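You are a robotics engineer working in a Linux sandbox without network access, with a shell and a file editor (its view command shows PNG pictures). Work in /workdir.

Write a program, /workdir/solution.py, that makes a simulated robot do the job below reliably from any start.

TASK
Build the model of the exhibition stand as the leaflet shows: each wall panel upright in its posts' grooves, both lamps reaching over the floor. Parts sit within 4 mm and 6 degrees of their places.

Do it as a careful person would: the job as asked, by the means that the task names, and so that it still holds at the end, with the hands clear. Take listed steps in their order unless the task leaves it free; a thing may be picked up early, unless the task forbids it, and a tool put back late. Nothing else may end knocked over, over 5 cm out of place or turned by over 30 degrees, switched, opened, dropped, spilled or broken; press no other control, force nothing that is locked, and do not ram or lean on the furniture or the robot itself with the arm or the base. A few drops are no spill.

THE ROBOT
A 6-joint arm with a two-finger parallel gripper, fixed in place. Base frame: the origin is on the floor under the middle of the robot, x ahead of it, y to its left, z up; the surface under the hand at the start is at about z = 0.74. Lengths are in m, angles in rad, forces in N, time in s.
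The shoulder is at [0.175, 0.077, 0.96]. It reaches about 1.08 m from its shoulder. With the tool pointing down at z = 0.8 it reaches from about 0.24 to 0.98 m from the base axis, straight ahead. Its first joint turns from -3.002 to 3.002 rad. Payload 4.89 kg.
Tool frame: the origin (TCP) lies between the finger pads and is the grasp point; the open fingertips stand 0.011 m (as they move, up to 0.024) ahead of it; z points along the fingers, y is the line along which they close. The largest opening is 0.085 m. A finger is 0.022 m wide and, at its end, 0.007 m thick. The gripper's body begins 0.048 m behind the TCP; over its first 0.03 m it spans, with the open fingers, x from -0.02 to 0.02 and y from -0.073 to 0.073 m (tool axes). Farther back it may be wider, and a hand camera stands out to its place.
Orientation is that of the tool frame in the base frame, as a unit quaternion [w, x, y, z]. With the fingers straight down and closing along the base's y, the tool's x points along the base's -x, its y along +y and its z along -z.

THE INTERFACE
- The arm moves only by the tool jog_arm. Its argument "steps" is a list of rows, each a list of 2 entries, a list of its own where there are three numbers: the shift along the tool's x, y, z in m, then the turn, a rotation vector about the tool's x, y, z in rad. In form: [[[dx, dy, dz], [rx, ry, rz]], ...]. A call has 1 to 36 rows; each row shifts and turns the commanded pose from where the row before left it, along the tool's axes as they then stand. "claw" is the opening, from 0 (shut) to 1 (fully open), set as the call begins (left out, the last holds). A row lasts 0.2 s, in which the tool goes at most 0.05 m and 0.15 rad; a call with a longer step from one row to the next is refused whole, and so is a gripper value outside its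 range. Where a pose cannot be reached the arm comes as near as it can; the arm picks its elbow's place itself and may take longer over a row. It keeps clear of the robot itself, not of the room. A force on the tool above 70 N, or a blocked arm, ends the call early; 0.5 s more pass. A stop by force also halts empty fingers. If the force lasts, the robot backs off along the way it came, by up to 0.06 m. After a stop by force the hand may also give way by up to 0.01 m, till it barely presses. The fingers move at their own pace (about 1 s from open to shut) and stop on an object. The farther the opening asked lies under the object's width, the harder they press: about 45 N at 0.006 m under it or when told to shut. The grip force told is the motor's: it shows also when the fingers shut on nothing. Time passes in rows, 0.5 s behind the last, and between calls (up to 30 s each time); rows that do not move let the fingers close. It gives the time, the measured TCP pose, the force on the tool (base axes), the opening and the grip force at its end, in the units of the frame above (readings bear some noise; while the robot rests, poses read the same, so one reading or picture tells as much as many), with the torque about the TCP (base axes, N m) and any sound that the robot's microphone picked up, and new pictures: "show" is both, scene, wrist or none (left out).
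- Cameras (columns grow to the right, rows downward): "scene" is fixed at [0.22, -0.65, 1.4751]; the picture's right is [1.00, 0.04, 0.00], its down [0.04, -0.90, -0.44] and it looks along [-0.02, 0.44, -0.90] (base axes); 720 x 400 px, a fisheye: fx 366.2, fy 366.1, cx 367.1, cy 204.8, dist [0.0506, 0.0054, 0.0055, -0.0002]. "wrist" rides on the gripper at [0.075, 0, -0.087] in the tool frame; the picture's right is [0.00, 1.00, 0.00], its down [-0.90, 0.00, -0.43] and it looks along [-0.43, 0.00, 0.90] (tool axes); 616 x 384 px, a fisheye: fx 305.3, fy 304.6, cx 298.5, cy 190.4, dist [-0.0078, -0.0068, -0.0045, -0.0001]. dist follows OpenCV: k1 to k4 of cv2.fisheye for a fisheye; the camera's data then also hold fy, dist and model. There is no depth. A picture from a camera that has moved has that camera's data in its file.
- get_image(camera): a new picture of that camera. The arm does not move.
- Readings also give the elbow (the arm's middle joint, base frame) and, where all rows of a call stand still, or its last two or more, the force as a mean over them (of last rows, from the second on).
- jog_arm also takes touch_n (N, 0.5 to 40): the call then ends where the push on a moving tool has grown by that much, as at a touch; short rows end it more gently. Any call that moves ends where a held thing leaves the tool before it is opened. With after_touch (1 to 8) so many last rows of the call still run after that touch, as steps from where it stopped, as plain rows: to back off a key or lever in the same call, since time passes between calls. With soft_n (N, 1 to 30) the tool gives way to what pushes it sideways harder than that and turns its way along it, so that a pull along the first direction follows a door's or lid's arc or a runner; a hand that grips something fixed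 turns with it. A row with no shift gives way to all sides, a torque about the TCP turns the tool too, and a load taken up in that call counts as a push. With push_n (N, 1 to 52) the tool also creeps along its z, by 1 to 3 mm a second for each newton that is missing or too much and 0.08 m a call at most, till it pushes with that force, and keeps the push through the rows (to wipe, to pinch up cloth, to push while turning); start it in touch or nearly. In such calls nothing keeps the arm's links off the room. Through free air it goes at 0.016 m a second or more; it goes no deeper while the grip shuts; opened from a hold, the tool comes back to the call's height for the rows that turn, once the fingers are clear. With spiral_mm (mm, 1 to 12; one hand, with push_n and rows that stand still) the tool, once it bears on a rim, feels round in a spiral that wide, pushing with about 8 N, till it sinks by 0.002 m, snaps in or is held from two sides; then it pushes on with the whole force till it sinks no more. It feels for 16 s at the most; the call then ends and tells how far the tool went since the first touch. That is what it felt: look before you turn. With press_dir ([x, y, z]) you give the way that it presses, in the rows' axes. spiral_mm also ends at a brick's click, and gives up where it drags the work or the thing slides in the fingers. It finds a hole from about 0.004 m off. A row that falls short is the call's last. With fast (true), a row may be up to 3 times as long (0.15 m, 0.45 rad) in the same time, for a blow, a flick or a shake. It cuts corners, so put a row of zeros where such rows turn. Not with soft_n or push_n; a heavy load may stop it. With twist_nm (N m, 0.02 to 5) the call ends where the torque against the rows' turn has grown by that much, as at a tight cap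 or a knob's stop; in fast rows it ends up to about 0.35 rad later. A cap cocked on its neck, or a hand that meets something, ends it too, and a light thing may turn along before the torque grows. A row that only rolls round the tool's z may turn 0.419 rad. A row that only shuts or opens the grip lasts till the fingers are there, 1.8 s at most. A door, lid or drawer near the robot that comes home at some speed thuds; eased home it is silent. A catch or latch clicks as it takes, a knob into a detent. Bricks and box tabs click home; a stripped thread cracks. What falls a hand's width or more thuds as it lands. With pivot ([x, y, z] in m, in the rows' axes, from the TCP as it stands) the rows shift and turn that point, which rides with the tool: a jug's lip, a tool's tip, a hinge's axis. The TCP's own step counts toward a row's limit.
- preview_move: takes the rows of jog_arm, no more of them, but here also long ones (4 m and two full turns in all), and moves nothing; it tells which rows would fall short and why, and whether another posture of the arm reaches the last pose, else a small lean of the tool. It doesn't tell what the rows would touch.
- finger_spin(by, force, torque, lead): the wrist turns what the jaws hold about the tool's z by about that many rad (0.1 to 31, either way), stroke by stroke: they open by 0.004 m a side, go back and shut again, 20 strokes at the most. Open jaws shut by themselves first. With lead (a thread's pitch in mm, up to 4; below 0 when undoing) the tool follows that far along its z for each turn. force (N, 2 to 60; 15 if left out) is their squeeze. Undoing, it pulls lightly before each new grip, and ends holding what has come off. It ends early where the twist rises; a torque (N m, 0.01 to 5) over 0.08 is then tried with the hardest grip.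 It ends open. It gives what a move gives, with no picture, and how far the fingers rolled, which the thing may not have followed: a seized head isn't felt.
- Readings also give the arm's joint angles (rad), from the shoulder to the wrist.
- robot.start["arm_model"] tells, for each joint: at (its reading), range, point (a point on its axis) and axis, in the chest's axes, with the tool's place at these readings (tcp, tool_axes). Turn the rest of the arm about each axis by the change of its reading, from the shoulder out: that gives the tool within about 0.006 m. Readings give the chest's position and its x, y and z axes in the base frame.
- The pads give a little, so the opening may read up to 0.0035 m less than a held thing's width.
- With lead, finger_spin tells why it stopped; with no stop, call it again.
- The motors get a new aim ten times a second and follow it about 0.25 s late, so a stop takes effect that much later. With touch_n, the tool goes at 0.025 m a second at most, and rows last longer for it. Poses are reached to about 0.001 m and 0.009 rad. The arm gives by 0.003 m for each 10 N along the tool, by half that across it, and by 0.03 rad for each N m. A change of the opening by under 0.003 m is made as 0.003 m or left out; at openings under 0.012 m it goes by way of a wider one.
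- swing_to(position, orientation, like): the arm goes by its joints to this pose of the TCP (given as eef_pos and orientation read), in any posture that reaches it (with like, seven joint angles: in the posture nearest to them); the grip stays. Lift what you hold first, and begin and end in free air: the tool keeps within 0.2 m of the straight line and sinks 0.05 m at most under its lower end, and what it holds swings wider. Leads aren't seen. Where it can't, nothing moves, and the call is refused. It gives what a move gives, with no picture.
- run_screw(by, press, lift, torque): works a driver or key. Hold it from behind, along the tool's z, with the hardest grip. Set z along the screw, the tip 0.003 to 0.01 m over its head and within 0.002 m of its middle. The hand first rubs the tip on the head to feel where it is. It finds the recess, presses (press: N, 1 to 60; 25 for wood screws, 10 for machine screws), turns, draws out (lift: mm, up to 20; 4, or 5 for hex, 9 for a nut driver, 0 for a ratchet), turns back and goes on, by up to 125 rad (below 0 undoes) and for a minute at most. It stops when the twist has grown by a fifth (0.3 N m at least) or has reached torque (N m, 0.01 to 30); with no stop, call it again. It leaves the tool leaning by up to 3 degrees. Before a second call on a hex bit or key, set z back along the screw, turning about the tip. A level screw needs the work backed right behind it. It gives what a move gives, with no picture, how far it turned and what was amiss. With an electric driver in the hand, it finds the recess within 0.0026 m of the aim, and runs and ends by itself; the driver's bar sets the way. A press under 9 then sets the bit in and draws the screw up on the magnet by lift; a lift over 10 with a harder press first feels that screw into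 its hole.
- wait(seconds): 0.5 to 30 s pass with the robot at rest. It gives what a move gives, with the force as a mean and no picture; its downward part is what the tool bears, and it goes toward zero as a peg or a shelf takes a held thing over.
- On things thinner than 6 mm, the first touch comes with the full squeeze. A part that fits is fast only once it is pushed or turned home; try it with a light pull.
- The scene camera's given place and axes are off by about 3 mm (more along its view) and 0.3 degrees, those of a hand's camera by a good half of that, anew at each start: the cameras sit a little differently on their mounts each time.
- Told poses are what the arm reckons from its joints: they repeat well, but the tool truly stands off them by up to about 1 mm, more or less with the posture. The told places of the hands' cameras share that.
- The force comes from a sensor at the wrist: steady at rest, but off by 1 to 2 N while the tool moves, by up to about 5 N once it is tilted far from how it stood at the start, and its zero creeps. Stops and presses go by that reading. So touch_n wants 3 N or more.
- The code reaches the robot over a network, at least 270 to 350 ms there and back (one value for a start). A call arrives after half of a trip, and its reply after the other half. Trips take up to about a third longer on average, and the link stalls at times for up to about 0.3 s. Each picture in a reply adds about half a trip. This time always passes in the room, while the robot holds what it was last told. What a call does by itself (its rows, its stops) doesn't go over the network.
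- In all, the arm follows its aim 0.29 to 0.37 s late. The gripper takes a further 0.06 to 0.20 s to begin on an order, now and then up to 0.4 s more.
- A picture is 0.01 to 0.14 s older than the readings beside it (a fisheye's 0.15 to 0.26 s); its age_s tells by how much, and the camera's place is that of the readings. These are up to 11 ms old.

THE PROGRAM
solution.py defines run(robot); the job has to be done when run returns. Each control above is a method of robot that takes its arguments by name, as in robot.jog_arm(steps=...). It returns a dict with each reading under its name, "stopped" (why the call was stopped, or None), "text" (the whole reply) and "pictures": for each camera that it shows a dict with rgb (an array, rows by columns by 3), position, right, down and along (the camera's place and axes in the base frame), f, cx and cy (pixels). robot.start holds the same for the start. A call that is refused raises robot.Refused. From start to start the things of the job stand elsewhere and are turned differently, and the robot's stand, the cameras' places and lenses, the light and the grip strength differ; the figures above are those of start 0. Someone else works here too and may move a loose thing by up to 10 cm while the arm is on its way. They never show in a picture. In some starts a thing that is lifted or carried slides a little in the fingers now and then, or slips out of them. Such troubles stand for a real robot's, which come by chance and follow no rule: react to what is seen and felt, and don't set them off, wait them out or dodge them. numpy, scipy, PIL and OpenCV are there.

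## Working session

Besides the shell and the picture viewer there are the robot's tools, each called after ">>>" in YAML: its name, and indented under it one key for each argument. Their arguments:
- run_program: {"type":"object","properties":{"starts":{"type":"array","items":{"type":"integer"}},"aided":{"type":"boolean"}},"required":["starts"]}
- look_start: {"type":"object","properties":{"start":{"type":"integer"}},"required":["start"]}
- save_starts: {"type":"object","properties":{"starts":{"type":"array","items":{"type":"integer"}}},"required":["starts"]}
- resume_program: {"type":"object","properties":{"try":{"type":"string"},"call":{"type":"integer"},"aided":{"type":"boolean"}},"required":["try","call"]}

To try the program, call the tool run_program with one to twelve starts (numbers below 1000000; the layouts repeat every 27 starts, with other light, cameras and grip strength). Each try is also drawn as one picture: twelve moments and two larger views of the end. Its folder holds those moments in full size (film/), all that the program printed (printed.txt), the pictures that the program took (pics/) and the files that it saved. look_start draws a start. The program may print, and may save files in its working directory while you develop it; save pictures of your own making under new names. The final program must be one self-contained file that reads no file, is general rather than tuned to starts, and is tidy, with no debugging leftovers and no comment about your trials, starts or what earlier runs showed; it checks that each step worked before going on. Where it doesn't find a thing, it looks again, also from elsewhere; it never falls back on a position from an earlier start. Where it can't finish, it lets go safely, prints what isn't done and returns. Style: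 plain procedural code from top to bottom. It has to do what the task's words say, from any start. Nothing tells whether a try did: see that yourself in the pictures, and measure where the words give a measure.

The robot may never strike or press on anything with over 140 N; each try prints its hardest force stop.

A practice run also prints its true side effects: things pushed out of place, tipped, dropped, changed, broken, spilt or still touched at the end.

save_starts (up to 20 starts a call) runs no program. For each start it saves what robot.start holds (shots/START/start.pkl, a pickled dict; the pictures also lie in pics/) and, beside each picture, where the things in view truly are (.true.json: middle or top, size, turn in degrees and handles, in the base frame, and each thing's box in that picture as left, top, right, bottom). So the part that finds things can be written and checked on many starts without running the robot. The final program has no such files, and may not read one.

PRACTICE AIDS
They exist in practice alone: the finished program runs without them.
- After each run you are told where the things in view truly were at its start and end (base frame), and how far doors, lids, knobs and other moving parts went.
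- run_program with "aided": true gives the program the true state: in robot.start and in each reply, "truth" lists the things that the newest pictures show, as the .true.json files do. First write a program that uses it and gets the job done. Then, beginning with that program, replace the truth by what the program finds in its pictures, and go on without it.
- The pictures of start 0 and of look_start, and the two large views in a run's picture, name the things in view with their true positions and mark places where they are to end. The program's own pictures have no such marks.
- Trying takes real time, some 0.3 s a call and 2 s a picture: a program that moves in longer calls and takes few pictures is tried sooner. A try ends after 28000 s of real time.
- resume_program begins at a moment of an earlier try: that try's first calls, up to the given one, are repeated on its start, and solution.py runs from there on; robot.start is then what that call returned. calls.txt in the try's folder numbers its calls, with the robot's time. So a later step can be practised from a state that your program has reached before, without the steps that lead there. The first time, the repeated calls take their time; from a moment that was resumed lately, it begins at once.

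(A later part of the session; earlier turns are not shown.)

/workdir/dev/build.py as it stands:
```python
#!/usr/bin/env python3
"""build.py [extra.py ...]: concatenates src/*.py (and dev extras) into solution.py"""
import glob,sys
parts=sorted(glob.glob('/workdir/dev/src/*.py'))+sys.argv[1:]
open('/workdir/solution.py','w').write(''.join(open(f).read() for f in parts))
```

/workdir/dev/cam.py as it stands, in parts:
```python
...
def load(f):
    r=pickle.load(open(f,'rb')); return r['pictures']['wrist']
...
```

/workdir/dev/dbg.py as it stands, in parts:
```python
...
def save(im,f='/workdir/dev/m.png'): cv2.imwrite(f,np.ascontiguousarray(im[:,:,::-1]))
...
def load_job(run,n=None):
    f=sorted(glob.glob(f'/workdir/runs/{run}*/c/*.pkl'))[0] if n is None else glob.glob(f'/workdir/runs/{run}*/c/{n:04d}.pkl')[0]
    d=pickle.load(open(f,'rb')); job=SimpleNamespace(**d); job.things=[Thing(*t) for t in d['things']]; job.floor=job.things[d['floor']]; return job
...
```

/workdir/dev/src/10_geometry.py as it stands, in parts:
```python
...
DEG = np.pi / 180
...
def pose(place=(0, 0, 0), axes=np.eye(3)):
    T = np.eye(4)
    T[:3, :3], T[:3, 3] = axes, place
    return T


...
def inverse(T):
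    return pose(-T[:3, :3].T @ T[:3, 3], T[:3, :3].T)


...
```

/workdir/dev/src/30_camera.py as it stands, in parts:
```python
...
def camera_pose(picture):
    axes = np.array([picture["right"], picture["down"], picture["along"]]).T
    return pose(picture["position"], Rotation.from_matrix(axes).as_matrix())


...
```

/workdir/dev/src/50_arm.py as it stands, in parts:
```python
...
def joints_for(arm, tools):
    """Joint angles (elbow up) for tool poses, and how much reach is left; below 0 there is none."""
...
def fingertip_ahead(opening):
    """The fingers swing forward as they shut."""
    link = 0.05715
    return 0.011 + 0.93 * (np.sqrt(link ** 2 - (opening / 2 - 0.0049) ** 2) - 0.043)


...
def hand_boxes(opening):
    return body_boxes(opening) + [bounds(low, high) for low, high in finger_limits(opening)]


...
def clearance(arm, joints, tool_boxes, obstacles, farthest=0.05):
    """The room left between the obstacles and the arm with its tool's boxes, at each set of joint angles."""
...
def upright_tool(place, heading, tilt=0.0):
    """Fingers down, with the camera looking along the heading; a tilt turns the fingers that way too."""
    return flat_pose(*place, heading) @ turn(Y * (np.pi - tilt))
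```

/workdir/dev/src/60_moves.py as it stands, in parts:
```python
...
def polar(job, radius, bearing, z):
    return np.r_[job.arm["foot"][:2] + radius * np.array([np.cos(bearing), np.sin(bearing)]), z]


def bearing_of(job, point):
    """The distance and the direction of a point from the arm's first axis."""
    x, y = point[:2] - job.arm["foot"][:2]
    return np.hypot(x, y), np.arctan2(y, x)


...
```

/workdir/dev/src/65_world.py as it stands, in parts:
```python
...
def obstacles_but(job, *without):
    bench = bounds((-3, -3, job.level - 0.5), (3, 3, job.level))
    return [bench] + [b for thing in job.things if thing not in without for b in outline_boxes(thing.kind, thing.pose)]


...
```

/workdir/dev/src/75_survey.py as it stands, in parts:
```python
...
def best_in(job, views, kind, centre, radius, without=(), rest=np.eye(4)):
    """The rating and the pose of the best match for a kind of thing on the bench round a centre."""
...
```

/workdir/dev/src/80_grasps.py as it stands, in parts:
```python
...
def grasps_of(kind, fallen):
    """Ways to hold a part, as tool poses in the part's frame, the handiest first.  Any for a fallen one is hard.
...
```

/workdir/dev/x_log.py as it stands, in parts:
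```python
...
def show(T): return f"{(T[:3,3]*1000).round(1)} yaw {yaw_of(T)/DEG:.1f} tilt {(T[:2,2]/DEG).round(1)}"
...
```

```bash
cd /workdir; cp dev/final_045.py solution.py; grep -n -i "trouble\|SET_DOWN\|DRAW\|plan lamp\|best lamp\|confirm lamp" runs/046_start434/log.txt | head -40; ls runs/046_start434/c | tr '\n' ' '; sed -n 40,100p dev/dbg.py; cat runs/045_start434/pics/032_wrist.json; sed -n 20,60p runs/045_start434/calls.txt | tr '\n' ';'
```

```text
54:[18]   best lamp 0.56 [835.9 273.9 739. ] yaw 135.4 tilt [-0.  0.]
55:[18]   best lamp 0.49 [1005.9  367.4  738.3] yaw -161.2 tilt [-0.  0.]
57:[19]   plan lamp 9.3 [22.42 -0.   29.18] [-173.87    0.     46.59] 0.04
58:[21]   confirm lamp 1 0.85 [ 0.95 -0.83  0.92] [-0.03  0.01 -0.44]
60:[25]   SET_DOWN lamp [733.5 192.6 739.7] yaw -159.1 tilt [0. 0.]
64:[34]   confirm lamp 1 0.85 [ 1.09  0.07 -0.01] [-0.03  0.01 -0.08]
69:[41]   SET_DOWN beam [901.5  96.6 739.7] yaw -4.6 tilt [0. 0.]
75:[49]   DRAW [-26.57 -35.07  -0.  ] [545.5 640.6 739.7] yaw -51.7 tilt [0. 0.]
77:[58]   drawn [-25.2  -30.83   0.  ] [ 0.    0.   -0.08] [521.2 609.  739.7] yaw -51.8 tilt [0. 0.]
229:[311]   plan lamp 2.1 [-0.   -1.47 33.78] [-124.72  124.72    5.45] 0.04
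230:[312]   confirm lamp 1 0.89 [-0.31  0.91 -0.49] [-0.   0.   0.3]
238:[327]   confirm lamp 1 0.85 [-0.08  0.56 -0.62] [ 0.15 -0.29 -0.51]
240:[328]   plan lamp 2.0 [-0.   -0.   33.84] [-127.28  127.28    0.  ] 0.04
241:[329]   confirm lamp 1 0.9 [-0.06  0.52 -0.42] [ 0.01  0.   -0.31]
249:[341]   confirm lamp 1 0.87 [ 0.08  0.63 -0.79] [0.12 0.17 0.07]
0018.pkl 0034.pkl 0049.pkl 0058.pkl 0061.pkl 0078.pkl 0095.pkl 0110.pkl 0126.pkl 0145.pkl 0164.pkl 0183.pkl 0199.pkl 0217.pkl 0234.pkl 0253.pkl 0271.pkl 0291.pkl 0310.pkl 0327.pkl 0341.pkl 0357.pkl def truths(th):
    out=[]
    for k,ts in th.items():
        for t in ts:
            T=TP(t)
            if k=='model lamp': T=T@pose((0,.0148,0))
            if 'panel' in k: T=T@pose((0,0,.06))@turn(X*0.035*0)@pose((0,0,-.06))
            out.append((KIND[k],T))
    return out
def rv(run,n):
    f=glob.glob(f'/workdir/runs/{run}*/v/{n:04d}.pkl')[0]; v=pickle.load(open(f,'rb')); v['rgb']=cv2.imdecode(v['png'],1); return v
def items(v,held_first=True):
    it=[(k,v['tool']@v['hold']) for k,T,h in v['things'] if h]+[(k,T) for k,T,h in v['things'] if not h]
    return it
def overall(v,z=2,it=None,crop=None,gam=0.8,step=1):
    it=items(v) if it is None else it
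    im=cv2.resize(v['rgb'],None,fx=z,fy=z,interpolation=cv2.INTER_CUBIC); im=(255*(im/255)**gam).astype(np.uint8)
    for i,(k,T) in enumerate(it):
        e=visible_edges(v,SHAPES[k],T,[(SHAPES[a]['solids'],U) for a,U in it if U is not T])
        for q in ((project(v,carry(T,e[::step,0]))+0.5)*z-0.5): cv2.circle(im,(int(round(q[0])),int(round(q[1]))),1 if z>2 else 0,(255,0,0) if i==0 else (0,0,255),-1)
    if crop: im=im[crop[1]*z:crop[3]*z,crop[0]*z:crop[2]*z]
    return im
def tw(T): return f"{(T[:3,3]*1000).round(2)} {(turn_vector(T)/DEG).round(2)}"
def scat(x,y,size=260,lim=None,grid=1.0):
    x,y=np.asarray(x),np.asarray(y); lim=lim or max(np.abs(x).max(),np.abs(y).max(),0.5)*1.05
    im=np.full((size,size,3),255,np.uint8); f=lambda a,b:(int((a/lim+1)*size/2),int((1-b/lim)*size/2))
    for g in np.arange(-int(lim/grid),int(lim/grid)+1)*grid:
        c=(120,120,120) if abs(g)<1e-9 else (220,220,220); cv2.line(im,f(g,-lim),f(g,lim),c); cv2.line(im,f(-lim,g),f(lim,g),c)
    for i,(a,b) in enumerate(zip(x,y)): cv2.circle(im,f(a,b),2,(int(255*i/len(x)),0,255-int(255*i/len(x))),-1)
    cv2.rectangle(im,(0,0),(size-1,size-1),(0,0,0)); return im
def closeups(pat):
    for f in sorted(glob.glob(f'/workdir/runs/{pat}/v/*.pkl')):
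        v=pickle.load(open(f,'rb'))
        if any(h for k,T,h in v['things']) or v['opening']>0.083: continue
        best=None
        for k,T,h in v['things']:
            if k in PARTS:
                p=carry(inverse(T),carry(v['tool'],Z*0.06)); F=SHAPES[k]
                d=np.linalg.norm(p-np.clip(p,F['low'],F['high']))
                if best is None or d<best[0]: best=(d,k,T)
        if best and best[0]<0.012:
            v['rgb']=cv2.imdecode(v['png'],1); v['name']=f.split('/')[-3]+':'+f[-8:-4]
            yield v,best[1],best[2],[(SHAPES[k]['solids'],T) for k,T,h in v['things'] if T is not best[2]]
def face_tones(v,form,T,others):
    faces,colours=form['faces'][:1500],form['colours'][:1500]
    points,normals=carry(T,faces[:,0]),faces[:,1]@T[:3,:3].T
    kinds=np.char.add(colours.astype(str),np.where(normals[:,2]>0.4,' top',' side'))
    sight,pixels=points-v['eye'][:3,3],project(v,points)
    shown=in_picture(v,pixels)&((unit(sight)*normals).sum(1)<-0.25)
    shown&=first_hits(v,unit(sight),[(form['solids'],T),*others])>np.linalg.norm(sight,axis=1)
    t=tones(sample(v['rgb'],pixels)*v['gain'])
    return {k:(int((shown&(kinds==k)).sum()),np.median(t[shown&(kinds==k)],0)-tones(np.multiply(PALETTE[k.split()[0]],1 if k.endswith('top') else SHADE))) for k in sorted(set(kinds[shown]))}
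def load_job(run,n=None):
    f=sorted(glob.glob(f'/workdir/runs/{run}*/c/*.pkl'))[0] if n is None else glob.glob(f'/workdir/runs/{run}*/c/{n:04d}.pkl')[0]
    d=pickle.load(open(f,'rb')); job=SimpleNamespace(**d); job.things=[Thing(*t) for t in d['things']]; job.floor=job.things[d['floor']]; return job
def survey_job(run):
    """the job as after the calibration, with the bench views"""
    import os
    cache=f'/workdir/dev/cache/{run}.pkl'
    if not os.path.exists(cache):
        fs=sorted(glob.glob(f'/workdir/runs/{run}*/v/*.pkl')); V=[]
{"position": [0.8649, 0.3217, 0.8582], "right": [-0.3074, 0.9515, -0.0006], "down": [0.6024, 0.195, 0.774], "along": [0.7366, 0.2377, -0.6332], "f": 305.3, "cx": 298.5, "cy": 190.4, "fy": 304.6, "dist": [-0.0078, -0.0068, -0.0045, -0.0001], "model": "fisheye", "age_s": 0.229}20 108.1 s jog_arm;21 109.7 s jog_arm;22 115.8 s jog_arm;23 120.8 s jog_arm;24 126.4 s jog_arm;25 156.8 s preview_move;26 165.1 s jog_arm;27 166.5 s jog_arm;28 169.9 s jog_arm;29 171.7 s jog_arm;30 173.1 s jog_arm;31 181.4 s jog_arm;32 184.4 s jog_arm;33 186.2 s jog_arm;34 188.9 s jog_arm;35 190.1 s jog_arm;36 191.3 s jog_arm;37 193.9 s jog_arm;38 195.5 s jog_arm;39 198.6 s jog_arm;40 233.7 s jog_arm;41 235.5 s jog_arm;42 239.7 s jog_arm;43 240.9 s jog_arm;44 242.5 s jog_arm;45 245.8 s jog_arm;46 247.8 s jog_arm;47 249.8 s jog_arm;48 254.0 s jog_arm;49 258.0 s jog_arm;50 263.8 s jog_arm;51 267.4 s preview_move;52 273.6 s jog_arm;53 275.1 s jog_arm;54 278.5 s jog_arm;55 280.3 s jog_arm;56 281.7 s jog_arm;57 288.9 s jog_arm;58 291.4 s jog_arm;59 295.4 s jog_arm;60 301.2 s jog_arm;
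```

```bash
cd /workdir/dev; cat src/75_survey.py src/70_routes.py src/50_arm.py
```

```text
# ---------------------------------------------------------------- looking round

PANELS = [kind for kind in PARTS if kind.endswith("panel")]
SURE, FAINT = 0.55, 0.33
LOOSE = ["beam", "counter", "tower", "table", "plinth", "lamp", "lamp"]


def look_from(job, goals, count=99):
    """Pictures from the first of these poses to which there is a way."""
    views = []
    for goal in goals:
        if len(views) < count:
            try:
                views.append(snap(job, way_to(job, goal, FULL_OPENING), **({} if job.held else {"claw": 1})))
            except Trouble:
                continue
    return views


def look_at(job, point, distance, count):
    """Pictures of a point from several sides."""
    goals = []
    for side, tilt in ((0, 0.1), (1.2, 0.1), (-1.2, 0.1), (0, 0.55), (0.6, 0.55), (-0.6, 0.55), (0, -0.3), (0, 0.9)):
        T = upright_tool((0, 0, 0), bearing_of(job, point)[1] + side, tilt)
        T = moved(T, point - carry(T @ job.mount, Z * distance))
        if room(job, [T], hand_boxes(FULL_OPENING), obstacles_but(job))[0] > 20 * MM:
            goals.append(T)
    return look_from(job, goals, count)


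def look_over_bench(job, turned=0.0):
    """Two rows of pictures across the bench, on both sides of the floor."""
    radius, bearing = bearing_of(job, job.floor.pose[:3, 3])
    far = np.clip(radius + 0.07, 0.62, 0.79)
    stations = [(radius - 0.17, bearing + side / radius, 1.15) for side in (-0.33, 0, 0.33)]
    stations += [(far, bearing + side / far, 1.09) for side in (0.44, 0.22, 0, -0.22, -0.44)]
    return look_from(job, [upright_tool(polar(job, r, b, z), b + turned) for r, b, z in stations])


def best_in(job, views, kind, centre, radius, without=(), rest=np.eye(4)):
    """The rating and the pose of the best match for a kind of thing on the bench round a centre."""
    if not views:
        return 0, None
    quarters = {"lamp": (0, 1, 2, 3), "floor": (0, 2), "leaflet": (0, 2), "panel rack": (0, 1), "counter": (0, 1)}
    return search(views, SHAPES[kind], rest, np.r_[centre[:2], job.level], radius, scenery(job, *without),
                  quarters.get(kind, (0,)) if rest[2, 2] > 0.9 else (0, 1, 2, 3))


def best_anyhow(job, views, kind, centre, radius, without):
    """Like best_in, but a part may also lie on its side, on the floor, or at any slant."""
    best = best_in(job, views, kind, centre, radius, without)
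    if best[0] > GOOD or kind not in PARTS or not views:
        return best
    form, others = MARKED[kind], scenery(job, *without)
    poses = tumbled_poses(job, views, form, centre, radius, without) + ([best[1]] if best[0] else [])
    best = best_of(rate_fallen(views, form, T, others) for T in poses)
    pivot = middle_of(shape(form["solids"][:1])) if kind == "lamp" else middle_of(form)
    changes = [turned_about(pivot, vector) for vector in Rotation.create_group("O").as_rotvec()]
    best = best_of(rate_fallen(views, form, best[1] @ change, others) for change in changes)
    for shift in itertools.product((4 * MM, -4 * MM, 8 * MM, -8 * MM), (X, Y, Z)):
        best = best_of([best, rate_fallen(views, form, best[1] @ pose(np.multiply(*shift)), others)])
    return best


def find_floor(job):
    """Looks ahead and to both sides till the floor shows."""
    bearing = bearing_of(job, job.tool[:3, 3])[1]
    glide(job, line(job.aim, moved(job.aim, Z * max(1.15 - job.aim[2, 3], 0))), claw=1)
    for side, radius in itertools.product((0, 0.7, -0.7, 1.4, -1.4, 2.1, -2.1), (0.5, 0.62)):
        for view in look_from(job, [upright_tool(polar(job, radius, bearing + side, 1.2), bearing + side, 0.1)]):
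            view["gain"] = bench_gain(view["rgb"])
            rating, T = best_in(job, [view], "floor", carry(view["eye"], Z * 0.55), 0.6)
            if rating > 0.35:
                job.floor = Thing("floor", T)
                job.things.append(job.floor)
                return
    raise Trouble("the floor is not to be seen")


def calibration_views(job):
    """Close pictures of the floor with the hand turned and tilted in several ways."""
    middle = job.floor.pose[:3, 3] * (1, 1, 0) + Z * (job.level + 0.23)
    goals = []
    for side, tilt, back in ((0, 0, 0.05), (0, 0.45, 0.12), (1.57, 0, 0.04), (1.57, -0.5, -0.12),
                             (-1.57, 0, 0.04), (-1.57, -0.5, -0.12), (2.7, 0, 0.04)):
        heading = bearing_of(job, middle)[1] + side
        goals.append(upright_tool(middle - back * turn(Z * heading)[:3, 0], heading, tilt))
    return look_from(job, goals)


def confirm(job, thing, views, *without):
    """Fits a thing where it is believed to be; gives the share of its edges that agree, and its pose.
    A panel leans to either side in its rack, so it is fitted from several leans."""
    form, others, T = SHAPES[thing.kind], scenery(job, thing, *without), thing.pose
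    if thing.kind in PANELS and rack_round(job, T):
        slot = flat_pose(*carry(T, Z * 0.012), yaw_of(T))
        found = [fit(views, form, slot @ turn(X * lean * DEG) @ pose(-Z * 0.012), (2, 1, 1, 1, 0.3, 1), others, slot,
                     (6, 3, 1.5)) for lean in range(-4, 5)]
        T, agreement, _ = max(found, key=lambda f: f[1] * np.sqrt(colour_match(views, form, f[0], others) + 0.02))
    else:
        lean = 0.1 if thing.seat is None and thing.kind in LOOSE and T[2, 2] > 0.999 else 0.7
        T, agreement, _ = fit(views, form, T, (3, 3, 1, lean, lean, 6), others, None, (10, 6, 3, 1.5))
    return agreement, T


def note_posts(job, views, rack):
    """Notes the posts' rack with the posts in its holes; gives how well they show."""
    posts = [Thing("post", rack @ seat(x, y, 4)) for x, y in SLOTS["post rack"]]
    job.things += [Thing("post rack", rack), *posts]
    return np.mean([confirm(job, post, views)[0] for post in posts])


def note_panels(job, views, rack):
    """Notes the panels' rack with the panels in the slots where their colours show; gives how well they show."""
    panels = [Thing("white panel", rack @ seat(x, y, 4)) for x, y in SLOTS["panel rack"]]
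    job.things += [Thing("panel rack", rack), *panels]
    match = {(panel, kind): colour_match(views, SHAPES[kind], panel.pose, scenery(job, panel))
             for panel in panels for kind in PANELS}
    order = max(itertools.permutations(PANELS), key=lambda kinds: sum(match[pair] for pair in zip(panels, kinds)))
    for panel, kind in zip(panels, order):
        panel.kind, panel.home = kind, panel.pose
    agreements = []
    for panel in panels:
        agreement, panel.pose = confirm(job, panel, views)
        agreements.append(agreement)
    return np.mean(agreements)


def note_rack(job, views, kind):
    """Notes a rack with all that stands in it; gives how well that shows.
    Its holes repeat, so it is also tried one hole further to each side."""
    form, fill, shifts = {"post rack": ("filled post rack", note_posts, (50 * X, 50 * Y)),
                          "panel rack": ("panel rack", note_panels, (60 * Y,))}[kind]
    rating, found = best_in(job, views, form, job.floor.pose[:3, 3], 0.65)
    if not rating:
        return 0
    racks = [found] + [judge(views, SHAPES[form], found @ pose(way * shift * MM), UPRIGHT, scenery(job))[1]
                       for shift in shifts for way in (1, -1)]
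    known, rated = job.things, []
    for rack in racks:
        job.things = list(known)
        rated.append((fill(job, views, rack), job.things))
    shown, job.things = best_of(rated)
    return shown


def note(job, views, kind, least):
    """Adds a thing of this kind to what is known, if the views show one well enough."""
    known = list(job.things)
    if kind.endswith("rack"):
        shown = note_rack(job, views, kind) > least + 0.2
    else:
        rating, T = best_in(job, views, kind, job.floor.pose[:3, 3], 0.65)
        job.things.append(Thing(kind, T))
        shown = rating > least + 0.12 * (kind == "leaflet")
    if not shown:
        job.things = known


def map_bench(job, views):
    """Notes where the bench is: where the views show a colour as warm as round the floor, or a thing stands."""
    grid = square_grid(job.floor.pose[:3, 3], 4 * MM, 160)
    total, count = 0, 1e-6
    for view in views:
        pixels, distance = project(view, grid), np.linalg.norm(grid - view["eye"][:3, 3], axis=-1)
        shown = sample(depth_map(view, scenery(job)), pixels / 2, cv2.INTER_NEAREST) > distance
        total, count = total + shown[..., None] * sample(view["rgb"], pixels) * job.gain, count + shown
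    light, red, blue = np.moveaxis(tones(total / count[..., None]), -1, 0)
    near = (np.linalg.norm(grid - job.floor.pose[:3, 3], axis=-1) < 0.22) & (count > 0.5)
    bench = (red - blue > np.median((red - blue)[near]) - 0.07) & (light > np.median(light[near]) - 0.3)
    for thing in job.things:
        footprint = (carry(thing.pose, SHAPES[thing.kind]["corners"]) - grid[0, 0])[:, :2] / (4 * MM)
        bench = cv2.fillConvexPoly(np.uint8(bench), cv2.convexHull(np.int32(footprint.round())), 1)
    bench = cv2.erode(np.uint8(binary_fill_holes(cv2.medianBlur(bench, 7))), np.ones((7, 7)), borderValue=0)
    job.bench = SimpleNamespace(mask=bench, corner=grid[0, 0], spots=grid[::3, ::3][bench[::3, ::3] > 0])


def on_bench(job, kind, poses):
    """For each pose, whether such a thing would stand wholly on the bench."""
    corners = np.array([carry(T, SHAPES[kind]["corners"]) for T in poses])
    return sample(job.bench.mask, (corners - job.bench.corner)[..., :2] / (4 * MM), cv2.INTER_NEAREST).all(1)


def missing(job):
    kinds = ["leaflet", "post rack", "panel rack"] + LOOSE
    for thing in job.things:
        if thing.kind in kinds:
            kinds.remove(thing.kind)
    return kinds


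def note_missing(job, views):
    """Searches the views for all that has not been found yet, then further views taken with the hand turned."""
    for turned, least in ((0, 0.33), (1.2, 0.29), (-1.2, 0.24)):
        more = look_over_bench(job, turned) if turned and missing(job) else []
        for kind in missing(job):
            note(job, views + more, kind, least)


def survey(job):
    """Finds the floor, sets the camera's mount right on it, and notes all else on the bench."""
    find_floor(job)
    views = look_over_bench(job)
    if not views:
        raise Trouble("the arm does not get over the bench")
    job.gain = slate_gain(views, job.floor.pose)
    for view in views:
        view["gain"] = job.gain
    rating, T = best_in(job, views, "floor", job.floor.pose[:3, 3], 0.15, [job.floor])
    if rating > 0.25:
        set_floor(job, T)
    floor, correction = calibrate(views + calibration_views(job), job.floor.pose)
    job.mount, job.level = job.mount @ correction, floor[2, 3]
    set_floor(job, floor)
    note_missing(job, views)
    map_bench(job, views)


def sits_at(part, T):
    """Whether a pose that was seen bears out the part's seat."""
    corners = SHAPES[part.kind]["corners"]
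    raised = (carry(T, corners) - carry(part.pose, corners))[:, 2]
    return np.abs(raised).max() < 4 * MM and np.linalg.norm((T - part.pose)[:2, 3]) < 3.5 * MM


def right_way_round(job, thing, T, views):
    """A post is the same at both ends, so the handier one counts as its top.  The beam's sockets tell its underside."""
    form = MARKED[thing.kind]
    both = T, T @ turned_about(middle_of(form), X * np.pi)
    if thing.kind == "post":
        return max(both, key=lambda U: 2 * U[2, 2] + bearing_of(job, U[:3, 3])[0])
    if thing.kind == "beam" and views:
        return max(both, key=lambda U: np.prod(fit(views, form, U, [0.3] * 6, scenery(job, thing))[1:]))
    return T


def best_near(job, views, kind, centre, without):
    """Like best_anyhow; where that gives little, the centre's close surroundings are searched more densely."""
    best = best_anyhow(job, views, kind, centre, 0.2, without)
    return best if best[0] > GOOD else best_of([best, best_anyhow(job, views, kind, centre, 0.08, without)])


def find_again(job, thing):
    """Looks for a thing from several sides: at its place and near it, then where views of the whole bench suggest."""
    thing.doubtful = True
    gone = [thing] + [part for part in job.things if thing is job.floor and part.seat is not None]
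    middle = middle_of(SHAPES[thing.kind])
    views = look_at(job, carry(thing.pose, middle), 0.35, 3)
    agreement, T = confirm(job, thing, views, *gone) if views else (0, None)
    if agreement < SURE:
        rating, found = best_near(job, views, thing.kind, carry(thing.pose, middle), gone)
        if max(rating, agreement) < FAINT:
            views = look_over_bench(job, job.chance.uniform(-1, 1))
            rating, found = best_anyhow(job, views, thing.kind, job.floor.pose[:3, 3], 0.65, gone)
            if rating:
                views = look_at(job, carry(found, middle), 0.35, 3)
                rating, found = best_near(job, views, thing.kind, carry(found, middle), gone)
        if max(rating, agreement) < FAINT:
            raise Trouble(f"the {thing.kind} is not to be seen")
        if rating > max(0.85 * agreement, FAINT):
            T = found
    T = right_way_round(job, thing, T, views)
    if thing.seat is not None and not sits_at(thing, T):
        thing.seat = None
    thing.pose, thing.doubtful = T, False
    set_floor(job, job.floor.pose)


# ---------------------------------------------------------------- ways through the room

def room(job, poses, boxes, obstacles, farthest=0.05):
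    """The clearance at each of the tool's poses; below 0 also where it is out of reach."""
    joints, reach = joints_for(job.arm, poses)
    return np.where(reach > 0, clearance(job.arm, joints, boxes, obstacles, farthest), -1.0)


def joint_span(first, second):
    """About how far the hand goes between two sets of joint angles."""
    return np.linalg.norm((second - first) * (0.8, 0.8, 0.5, 0.35, 0.35, 0.15), axis=-1)


def lifts(job, T, boxes, obstacles):
    """T and poses straight above it to which the way is free."""
    column = [moved(T, Z * height) for height in np.arange(0, 0.255, 0.01)]
    joints, reach = joints_for(job.arm, column)
    free = clearance(job.arm, joints, boxes, obstacles)
    top = np.logical_and.accumulate(((free >= min(free[0] - MM, 4 * MM)) & (reach > 0))[1:]).sum()
    return [column[k] for k in (0, 4, 8, 13, 19) if k < top] + [column[top]]


def clear_test(job, ends, boxes, obstacles, margin):
    """A test for joint moves: they keep the margin, or gain it on leaving an end that has less."""
    at_ends = clearance(job.arm, ends, boxes, obstacles)

    def is_clear(first, second):
        joints = np.linspace(first, second, int(joint_span(first, second) / 0.01) + 2)
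        wanted = np.min([free - MM + 0.08 * joint_span(end, joints) for end, free in zip(ends, at_ends)], axis=0)
        return (clearance(job.arm, joints, boxes, obstacles) >= np.clip(wanted, 2.5 * MM, margin)).all()

    return is_clear


def detour(job, ends, is_clear):
    """Grows trees of clear joint moves from both ends till they meet; gives the corners between, or None."""
    chance = np.random.default_rng(0)
    trees = [[[ends[0]]], [[ends[1]]]]
    for k in range(300):
        grown, other = trees[k % 2], trees[1 - k % 2]
        wish = ends[0] + np.clip(chance.uniform(-0.5, 1.5), 0, 1) * (ends[1] - ends[0])
        wish = wish + chance.normal((0, -0.25, 0.15, 0, 0, 0), (0.15, 0.2, 0.3, 0.35, 0.2, 0.4))
        path = min(grown, key=lambda path: joint_span(path[-1], wish))
        new = path[-1] + (wish - path[-1]) * min(chance.uniform(0.04, 0.3) / joint_span(path[-1], wish), 1)
        joints, reach = joints_for(job.arm, arm_frames(job.arm, new)[3])
        if reach[0] > 0 and np.allclose(joints[0], new, atol=0.01) and is_clear(path[-1], new):
            grown.append(path + [new])
            meeting = min(other, key=lambda path: joint_span(path[-1], new))
            if is_clear(new, meeting[-1]):
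                corners = (path + [new] + meeting[::-1])[::1 - 2 * (k % 2)]
                for j in range(len(corners) - 2, 0, -1):
                    if is_clear(corners[j - 1], corners[j + 1]):
                        del corners[j]
                return list(arm_frames(job.arm, corners)[3][1:-1])
    return None


def route(job, A, B, boxes, obstacles):
    """The corners of a clear way: straight up from A, by the joints, and straight down to B.  Or None."""
    def cost(pair):
        lowest = [min((T @ frame)[2, 3] - np.abs((T @ frame)[2, :3]) @ half for frame, half in boxes) for T in pair]
        too_low = np.maximum(job.level + 0.205 - np.array(lowest), 0).sum()
        return pair[0][2, 3] + pair[1][2, 3] + too_low * min(30 * apart(A, B)[0], 4)

    if joints_for(job.arm, B)[1][0] <= 0:
        return None
    ups, downs = lifts(job, A, boxes, obstacles), lifts(job, B, boxes, obstacles)
    for up, down in sorted(itertools.product(ups, downs), key=cost):
        ends = joints_for(job.arm, [up, down])[0]
        if clear_test(job, ends, boxes, obstacles, 20 * MM)(*ends):
            return [A, up, down, B]
    ends = joints_for(job.arm, [ups[-1], downs[-1]])[0]
    for margin in (20 * MM, 8 * MM):
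        corners = detour(job, ends, clear_test(job, ends, boxes, obstacles, margin))
        if corners is not None:
            return [A, ups[-1], *corners, downs[-1], B]
    return None


def way_to(job, goal, opening=None):
    """The rows of a clear way from here to the goal, with a rest at each corner.  An empty hand may back out first."""
    if job.held:
        boxes = laden_boxes(job.width, job.held.kind, job.hold)
    else:
        boxes = hand_boxes(job.width) + hand_boxes(opening or job.width)[3:]
    rows, corners = [], route(job, job.aim, goal, boxes, obstacles_but(job, job.held))
    if corners is None and not job.held:
        rows = [backed_off(job.aim, 0.045)] * 3
        corners = route(job, rows[0], goal, boxes, obstacles_but(job))
    if corners is None:
        raise Trouble("there is no clear way")
    for k, (A, B) in enumerate(zip(corners, corners[1:])):
        if max(apart(A, B)) > 1e-6:
            upright = k in (0, len(corners) - 2)
            rows += (line(A, B, 0.03) if upright else arc(job.arm, A, B, 0.04 if len(corners) == 4 else 0.025))
            rows += [B] * 2
    return rows[:-2]


def robot_allows(job, poses):
    """Whether the robot's own body leaves room for the arm on the way through these poses."""
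    stations = [job.aim] + poses
    steps = [inverse(A) @ B for A, B in zip(stations, stations[1:])]
    rows = [[step[:3, 3].tolist(), turn_vector(step).tolist()] for step in steps]
    try:
        return "robot's body" not in job.robot.preview_move(steps=rows)["text"]
    except job.robot.Refused:
        return True


# ---------------------------------------------------------------- the arm's geometry

FULL_OPENING = 0.085


def arm_sizes(start):
    model = start["arm_model"]
    points = np.array(model["point"])[[0, 1, 3, 4, 5, 6]]
    across = np.array(model["axis"][1])
    flat = points - np.outer((points - points[0]) @ across, across)
    return {"foot": points[0] + np.round(start["chest position"], 3),
            "upper": np.linalg.norm(flat[2] - flat[1]), "fore": np.linalg.norm(flat[3] - flat[2]),
            "side": (points[4] - points[0]) @ across, "wrist": np.linalg.norm(flat[5] - flat[4] + (
                np.array(model["tool_axes"][2]) * ((flat[4] - flat[5]) @ model["tool_axes"][2]))),
            "hand": (np.array(model["tcp"]) - points[4]) @ model["tool_axes"][2],
            "range": np.array(model["range"])[[0, 1, 3, 4, 5, 6]]}


def rotations(axis, angles):
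    return Rotation.from_rotvec(np.outer(angles, axis)).as_matrix()


def joints_for(arm, tools):
    """Joint angles (elbow up) for tool poses, and how much reach is left; below 0 there is none."""
    tools = np.reshape(tools, (-1, 4, 4))
    wrist = tools[:, :3, 3] - arm["hand"] * tools[:, :3, 2] - arm["foot"]
    radius = np.maximum(np.hypot(wrist[:, 0], wrist[:, 1]), arm["side"] + MM)
    swing = np.arctan2(wrist[:, 1], wrist[:, 0]) - np.arcsin(arm["side"] / radius)
    axes = rotations(Z, -swing) @ tools[:, :3, :3]
    lean = np.arcsin(np.clip(-axes[:, 1, 2], -1, 1))
    pitch = np.arctan2(-axes[:, 0, 2], -axes[:, 2, 2])
    rest = rotations(X, lean) @ rotations(Y, -pitch) @ axes
    roll = np.arctan2(rest[:, 1, 0], -rest[:, 0, 0])
    out = np.sqrt(radius ** 2 - arm["side"] ** 2) - arm["wrist"] * np.cos(pitch)
    up = wrist[:, 2] + arm["wrist"] * np.sin(pitch)
    span, upper, fore = np.hypot(out, up), arm["upper"], arm["fore"]
    elbow = np.arccos(np.clip((span ** 2 - upper ** 2 - fore ** 2) / (2 * upper * fore), -1, 1))
    shoulder = np.arctan2(out, up) - np.arctan2(fore * np.sin(elbow), upper + fore * np.cos(elbow))
    joints = np.c_[swing, shoulder, elbow, shoulder + elbow - pitch, lean + np.pi / 2, roll]
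    in_range = ((joints > arm["range"][:, 0] + 0.04) & (joints < arm["range"][:, 1] - 0.04)).all(1)
    usable = in_range & (np.abs(lean) < 68 * DEG) & (elbow < 2.6)
    return joints, np.where(usable, upper + fore - span - 3 * MM, -1.0)


def arm_frames(arm, joints):
    """Poses of the upper arm, the forearm, the wrist and the tool at these joint angles."""
    joints = np.reshape(joints, (-1, 6))
    frames = np.tile(np.eye(4), (4, len(joints), 1, 1))
    plane = rotations(Z, joints[:, 0])
    pitches = np.cumsum(joints[:, 1:4] * (1, 1, -1), axis=1)
    for k in range(3):
        frames[k, :, :3, :3] = plane @ rotations(Y, pitches[:, k])
    frames[3, :, :3, :3] = (frames[2, :, :3, :3] @ rotations(X, np.pi / 2 - joints[:, 4])
                            @ np.diag([-1.0, 1.0, -1.0]) @ rotations(Z, joints[:, 5]))
    frames[0, :, :3, 3] = arm["foot"]
    frames[1, :, :3, 3] = frames[0, :, :3, 3] + arm["upper"] * frames[0, :, :3, 2]
    frames[2, :, :3, 3] = frames[1, :, :3, 3] + arm["fore"] * frames[1, :, :3, 2]
    frames[3, :, :3, 3] = (frames[2, :, :3, 3] + frames[2, :, :3, :3] @ (arm["wrist"], arm["side"], 0)
                           + arm["hand"] * frames[3, :, :3, 2])
    return frames


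def bounds(low, high, T=np.eye(4)):
    """A box as its middle's pose and its half sizes."""
    low, high = np.asarray(low, float), np.asarray(high, float)
    return T @ pose((low + high) / 2), (high - low) / 2


def fingertip_ahead(opening):
    """The fingers swing forward as they shut."""
    link = 0.05715
    return 0.011 + 0.93 * (np.sqrt(link ** 2 - (opening / 2 - 0.0049) ** 2) - 0.043)


def finger_limits(opening):
    """Boxes round the pads, the fingers and their links, in the tool frame."""
    half, tip = opening / 2, fingertip_ahead(opening)
    limits = []
    for side in (-1, 1):
        for x, inner, outer, back, front in ((0.011, 0, 0.008, 0.040, 0), (0.0115, 0.002, 0.016, 0.050, 0.013),
                                             (0.0195, 0.003, 0.034, 0.075, 0.036)):
            ys = sorted((side * (half + inner), side * (half + outer)))
            limits.append(((-x, ys[0], tip - back), (x, ys[1], tip - front)))
    return limits


@functools.lru_cache(maxsize=None)
def finger_solids(opening):
    """What of the hand hides things from its camera."""
    limits = finger_limits(opening) + [((-0.02, -0.075, -0.1), (0.02, 0.075, -0.056))]
    return [box(*np.transpose([low, high]) / MM + (-0.5, 0.5)) for low, high in limits]


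def body_boxes(opening):
    """The gripper's body, the camera, the housing opposite to it and the knuckles, in the tool frame."""
    return [bounds((-0.040, -0.045, -0.300), (0.040, 0.045, -0.075)),
            bounds((0.035, -0.023, -0.130), (0.100, 0.023, -0.078)),
            bounds((-0.058, -0.022, -0.120), (-0.035, 0.022, -0.081)),
            bounds((-0.020, -0.066 - opening / 10, -0.100), (0.020, 0.066 + opening / 10, -0.048))]


def hand_boxes(opening):
    return body_boxes(opening) + [bounds(low, high) for low, high in finger_limits(opening)]


LINK_BOXES = [(0, bounds((-0.055, 0.075, -0.06), (0.055, 0.20, 0.485))),
              (1, bounds((-0.045, -0.04, -0.06), (0.045, 0.055, 0.392))),
              (2, bounds((-0.04, -0.06, -0.04), (0.04, 0.175, 0.04))),
              (2, bounds((-0.06, 0.094, -0.04), (0.14, 0.174, 0.04)))]


def gaps(frames, halves, obstacles, farthest=0.05):
    """For each of many boxes, a lower bound of its distance from the obstacles, up to the farthest that matters."""
    nearest = np.full(len(frames), farthest)
    others = np.array([T for T, _ in obstacles])
    other_halves = np.array([half for _, half in obstacles])
    local = np.linalg.inv(others)[:, :3] @ frames[:, :, 3].T
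    outside = np.maximum(np.abs(local) - other_halves[..., None], 0)
    m, n = np.nonzero((outside ** 2).sum(1) < (np.linalg.norm(halves, axis=1) + farthest) ** 2)
    A, B = frames[n, :3, :3].transpose(0, 2, 1), others[m, :3, :3].transpose(0, 2, 1)
    crossed = np.cross(A[:, :, None], B[:, None, :]).reshape(-1, 9, 3)
    lengths = np.linalg.norm(crossed, axis=2, keepdims=True)
    axes = np.concatenate([A, B, np.where(lengths > 1e-3, crossed / (lengths + 1e-12), A[:, :1])], axis=1)
    spread = (np.abs(axes @ A.transpose(0, 2, 1)) @ halves[n, :, None]
              + np.abs(axes @ B.transpose(0, 2, 1)) @ other_halves[m, :, None])
    offset = np.abs(axes @ (frames[n, :3, 3] - others[m, :3, 3])[:, :, None])
    np.minimum.at(nearest, n, (offset - spread).max(axis=(1, 2)))
    return nearest


def clearance(arm, joints, tool_boxes, obstacles, farthest=0.05):
    """The room left between the obstacles and the arm with its tool's boxes, at each set of joint angles."""
    frames = arm_frames(arm, joints)
    boxes = LINK_BOXES + [(3, b) for b in tool_boxes]
    placed = np.concatenate([frames[link] @ T for link, (T, _) in boxes])
    halves = np.repeat([half for _, (_, half) in boxes], frames.shape[1], axis=0)
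    return gaps(placed, halves, obstacles, farthest).reshape(len(boxes), -1).min(0)


def upright_tool(place, heading, tilt=0.0):
    """Fingers down, with the camera looking along the heading; a tilt turns the fingers that way too."""
    return flat_pose(*place, heading) @ turn(Y * (np.pi - tilt))
```

```bash
cd /workdir; python3 - <<'E'
from PIL import Image, ImageDraw
import glob,json
fs=[f'runs/045_start434/pics/{n:03d}_wrist.png' for n in (19,21,22,24,27,32)]
W=Image.new('RGB',(3*616,2*404))
for k,f in enumerate(fs):
    W.paste(Image.open(f),((k%3)*616,(k//3)*404+20))
    ImageDraw.Draw(W).text(((k%3)*616+4,(k//3)*404+4),f+str(json.load(open(f[:-3]+'json'))['position']))
W.save('/tmp/a.png')
E
sed -n 1,26p runs/045_start434/calls.txt | tr '\n' ';'; sed -n 45,66p runs/046_start434/log.txt; cat dev/src/30_camera.py
```

```text
1 1.5 s jog_arm;2 5.7 s jog_arm;3 11.0 s jog_arm;4 14.4 s jog_arm;5 17.8 s jog_arm;6 20.8 s jog_arm;7 24.0 s jog_arm;8 27.2 s jog_arm;9 30.4 s jog_arm;10 33.6 s jog_arm;11 39.6 s jog_arm;12 42.4 s jog_arm;13 47.0 s jog_arm;14 50.0 s jog_arm;15 56.8 s jog_arm;16 59.8 s jog_arm;17 68.2 s jog_arm;18 69.4 s jog_arm;19 99.9 s preview_move;20 108.1 s jog_arm;21 109.7 s jog_arm;22 115.8 s jog_arm;23 120.8 s jog_arm;24 126.4 s jog_arm;25 156.8 s preview_move;26 165.1 s jog_arm;[18]   confirm white panel 8 0.26 [-4.33  1.15 -0.08] [ 4.12 -0.2   0.4 ]
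[18]   confirm purple panel 8 0.65 [ 0.05  1.42 -1.15] [-2.99  0.19 -0.18]
[18]   confirm teal panel 8 0.76 [-0.29  2.82 -0.28] [1.64 0.04 0.05]
[18]   confirm orange panel 8 0.73 [-0.26  2.94  0.17] [ 1.8   0.09 -0.07]
[18]   best beam 0.57 [430.5 524.5 739.4] yaw 135.2 tilt [0.1 0. ]
[18]   best counter 0.68 [689.3 340.8 739.6] yaw 60.2 tilt [-0. -0.]
[18]   best tower 0.65 [359.7 524.9 739.5] yaw 30.3 tilt [-0.  0.]
[18]   best table 0.6 [554.4 361.2 739.9] yaw 5.0 tilt [-0.1 -0. ]
[18]   best plinth 0.49 [567.6 304.4 737.6] yaw 56.2 tilt [0. 0.]
[18]   best lamp 0.56 [835.9 273.9 739. ] yaw 135.4 tilt [-0.  0.]
[18]   best lamp 0.49 [1005.9  367.4  738.3] yaw -161.2 tilt [-0.  0.]
[18] ===== ['plinth'] held None doubt [] 106 s
[19]   plan lamp 9.3 [22.42 -0.   29.18] [-173.87    0.     46.59] 0.04
[21]   confirm lamp 1 0.85 [ 0.95 -0.83  0.92] [-0.03  0.01 -0.44]
[25]   took 22.4 [ 1.1  -0.    0.98] [-0.   -0.02  0.  ]
[25]   SET_DOWN lamp [733.5 192.6 739.7] yaw -159.1 tilt [0. 0.]
[28]   hold 0.86 [-1.45  0.51  0.82] [-0.02 -0.08  0.04]
[31]   steer 2 [-0.33  0.16 -0.04] [ 0.44 -0.08  0.02]
[32]   POKE lamp True [-0.23  0.12 -0.44] [ 0.44 -0.08  0.02] [0.2, 0.3, 0.5]
[34]   confirm lamp 1 0.85 [ 1.09  0.07 -0.01] [-0.03  0.01 -0.08]
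[34] ===== ['plinth'] held None doubt [] 185 s
[35]   plan beam 0.9 [-60.     0.    32.16] [  0. 180.   0.] 0.028


# ---------------------------------------------------------------- the camera

def camera_pose(picture):
    axes = np.array([picture["right"], picture["down"], picture["along"]]).T
    return pose(picture["position"], Rotation.from_matrix(axes).as_matrix())


def to_pixels(view, local):
    """Fisheye projection of points given in the camera's axes."""
    off_axis = np.hypot(local[..., 0], local[..., 1]) + 1e-12
    angle = np.minimum(np.arctan2(off_axis, local[..., 2]), 1.45)
    bent = angle * np.polyval(view["lens"], angle * angle)
    return view["centre"] + view["focal"] * local[..., :2] * (bent / off_axis)[..., None]


def project(view, points):
    return to_pixels(view, carry(inverse(view["eye"]), points))


def rays(view, pixels):
    flat = (np.asarray(pixels, float) - view["centre"]) / view["focal"]
    bent = np.linalg.norm(flat, axis=-1) + 1e-12
    angle = bent
    for _ in range(6):
        angle = bent / np.polyval(view["lens"], np.minimum(angle, 1.45) ** 2)
    local = np.concatenate([flat * (np.sin(angle) / bent)[..., None], np.cos(angle)[..., None]], axis=-1)
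    return local @ view["eye"][:3, :3].T


def sample(image, pixels, how=cv2.INTER_LINEAR):
    """The image's values at an array of pixels; zero outside the image."""
    flat = np.reshape(pixels, (-1, 2)).astype(np.float32)
    padded = np.resize(flat, (len(flat) // 512 + 1, 512, 2))
    values = cv2.remap(image, padded, None, how).reshape(-1, *image.shape[2:])
    return values[:len(flat)].reshape(*np.shape(pixels)[:-1], *image.shape[2:])
```

View /tmp/a.png

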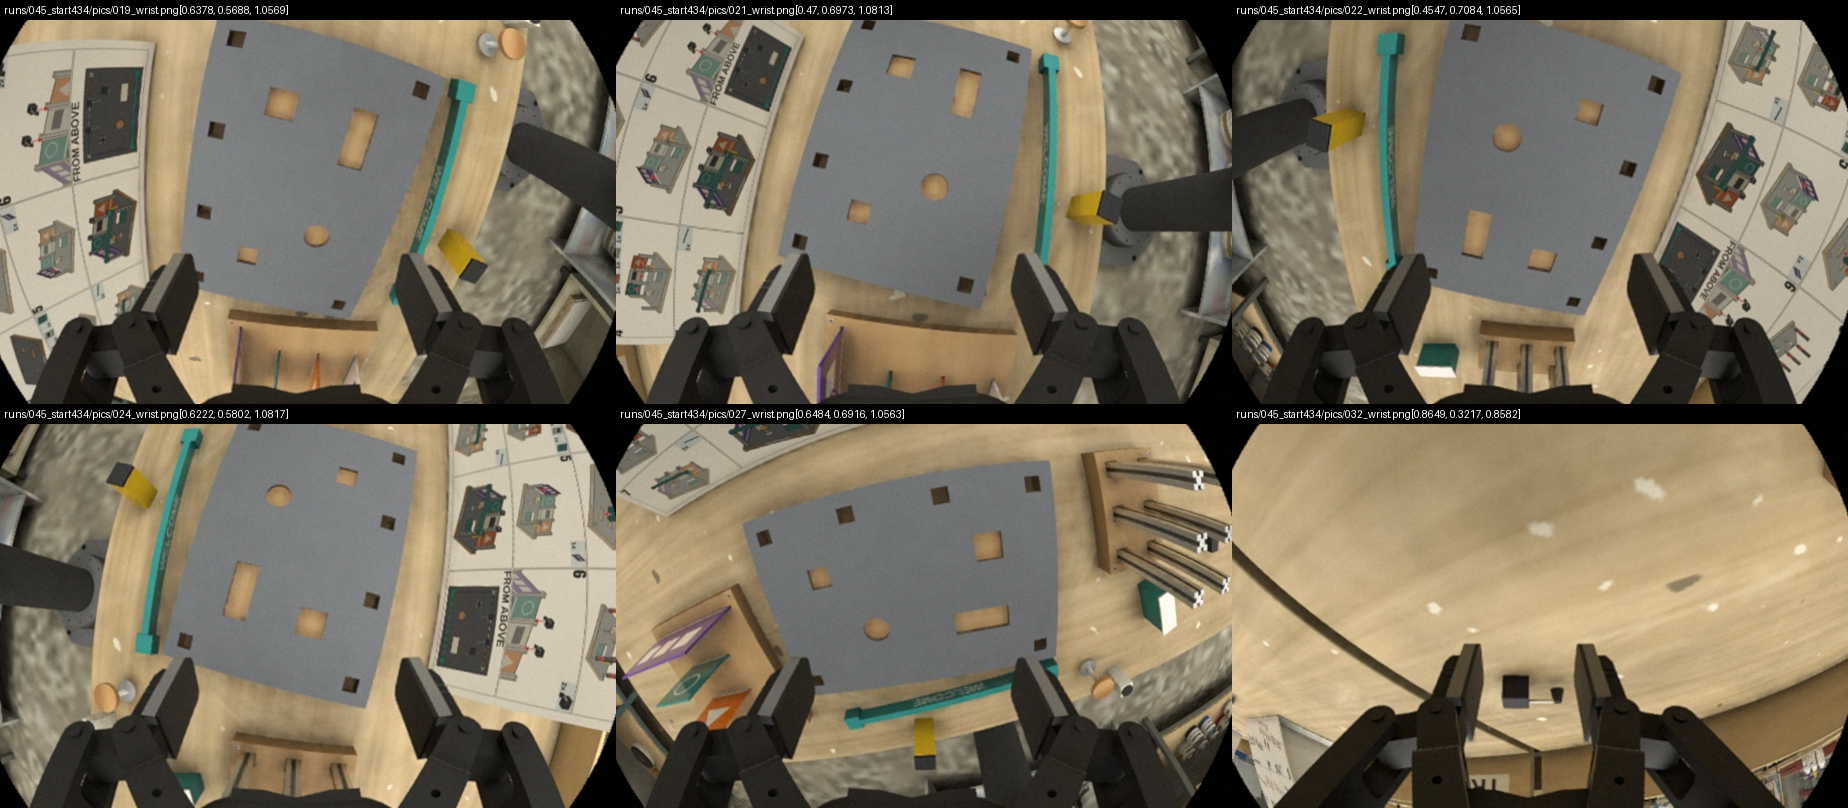

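```bash
cd /workdir/dev; cat > t130.py <<'E'
from wd import *
import json
job=load_job('046_start434',18)
def view(n):
    c=json.load(open(f'/workdir/runs/045_start434/pics/{n:03d}_wrist.json'))
    rgb=cv2.imread(f'/workdir/runs/045_start434/pics/{n:03d}_wrist.png')[:,:,::-1].copy()
    C=camera_pose(c)
    return dict(rgb=rgb,eye=C,tool=C@inverse(job.mount),opening=0.085,gain=job.gain,focal=np.array([c['f'],c['fy']]),centre=np.array([c['cx'],c['cy']]),lens=np.r_[c['dist'][::-1],1.0])
V=[view(n) for n in (33,35,36)]
lamp=[t for t in job.things if t.kind=='lamp'][1]
r,T=best_in(job,V,'lamp',lamp.pose[:3,3],0.2,[lamp]); print(r,show(T),'was',show(lamp.pose),bearing_of(job,T[:3,3]),bearing_of(job,lamp.pose[:3,3]), job.arm)
print('from shoulder',np.linalg.norm(T[:3,3]-job.arm['foot']))
lamp.pose=T
ob=obstacles_but(job,lamp)
for fallen in (False,True):
    G=grasps_of('lamp',fallen); tools=np.array([T@g.taking for g in G]); J,R=joints_for(job.arm,tools)
    print(fallen,len(G),'reach',(R>0).sum(),R.max())
    rows=[]
    for g,U,j,r in zip(G,tools,J,R):
        if U[2,2]<0.1: rows.append((r,clearance(job.arm,j[None],hand_boxes(g.opening),ob)[0],U[2,2],g.width,g.tool[:3,3]))
    rows.sort(key=lambda a:-a[0]); print([np.round(x[:4],3) for x in rows if x[1]>0.001][:5]); print([np.round(x[:4],3) for x in rows][:5])
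# any tool pose at all with the tips near the bench
b=bearing_of(job,T[:3,3])[1]
for tilt in range(30,91,5):
    best=None
    for rad in np.arange(0.8,1.3,0.002):
        for z in np.arange(0.002,0.03,0.002):
            U=upright_tool(polar(job,rad,b,job.level+z),b,tilt*DEG)@pose(-Z*fingertip_ahead(0.0223))
            j,r=joints_for(job.arm,U)
            if r[0]>0 and clearance(job.arm,j,hand_boxes(0.0223),ob[:1])[0]>0.001:
                best=(round(rad,3),round(z,3)); break
    print(tilt,best)
E
OMP_NUM_THREADS=1 timeout 500 python3 t130.py
```

```text
0.39691429686165713 [1096.31  382.51  736.81] yaw -161.43 tilt [-0.    0.01] was [1005.92  367.37  738.3 ] yaw -161.20 tilt [-0.02  0.01] (np.float64(1.1046546885779398), np.float64(0.35359577547522925)) (np.float64(1.0147479215748691), np.float64(0.3704402801752035)) {'foot': array([0.06, 0.  , 0.96]), 'upper': np.float64(0.42500434866979275), 'fore': np.float64(0.3919072964796455), 'side': np.float64(0.13397886), 'wrist': np.float64(0.09998416751395948), 'hand': np.float64(0.24208958000000003), 'range': array([[-2.9671,  2.9671],
       [-1.6581,  1.9548],
       [ 0.0349,  2.8623],
       [-1.1519,  4.7648],
       [-2.9671,  2.9671],
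       [-3.0543,  3.0543]])}
from shoulder 1.1269773474555151
False 372 reach 0 -1.0
[array([-1.   ,  0.002, -0.799,  0.022]), array([-1.   ,  0.002, -0.707,  0.022]), array([-1.   ,  0.001, -0.799,  0.022]), array([-1.   ,  0.001, -0.707,  0.022]), array([-1.   ,  0.002, -0.707,  0.022])]
[array([-1.   , -0.005, -1.   ,  0.022]), array([-1.   , -0.005, -1.   ,  0.022]), array([-1.   , -0.006, -0.996,  0.022]), array([-1.   , -0.006, -0.996,  0.022]), array([-1.   , -0.001, -1.   ,  0.022])]
True 1236 reach 0 -1.0
[array([-1.   ,  0.001, -0.707,  0.022]), array([-1.   ,  0.001, -0.707,  0.022]), array([-1.   ,  0.005, -0.5  ,  0.022]), array([-1.   ,  0.008, -0.5  ,  0.022]), array([-1.   ,  0.003, -0.5  ,  0.022])]
[array([-1.   , -0.005, -1.   ,  0.022]), array([-1.   , -0.005, -1.   ,  0.022]), array([-1.   , -0.031, -0.   ,  0.022]), array([-1.   , -0.036, -0.   ,  0.022]), array([-1.   , -0.087, -0.   ,  0.022])]
30 (np.float64(1.042), np.float64(0.008))
35 (np.float64(1.058), np.float64(0.028))
40 (np.float64(1.07), np.float64(0.026))
45 (np.float64(1.078), np.float64(0.012))
50 (np.float64(1.086), np.float64(0.024))
55 (np.float64(1.09), np.float64(0.026))
60 None
65 None
70 None
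75 None
80 None
85 None
90 None
```

```bash
cd /workdir/dev; python3 build.py; cmp /workdir/solution.py final_045.py && echo "clean final in place"; python3 lint.py; grep -c "pickle\|open(" /workdir/solution.py; head -30 /workdir/solution.py
```

```text
clean final in place
2149 lines
unused ['run'] dups []
0
"""Builds the model of the exhibition stand in the order of its leaflet.

Every part is found in pictures of the wrist camera by fitting its shape to the
edges and colours there.  Grasps and ways are planned on a model of the arm.
A held part is measured again over its place, felt into it, let go only once it
is seated, and then looked at.  Lengths are in metres unless mm are named.
"""
import copy
import functools
import itertools
from dataclasses import dataclass
from types import SimpleNamespace

import cv2
import numpy as np
from scipy.ndimage import binary_fill_holes
from scipy.spatial import ConvexHull
from scipy.spatial.transform import Rotation

MM = 0.001
DEG = np.pi / 180
X, Y, Z = np.eye(3)


# ---------------------------------------------------------------- poses

def unit(v):
    return np.asarray(v, float) / np.linalg.norm(v, axis=-1, keepdims=True)
```

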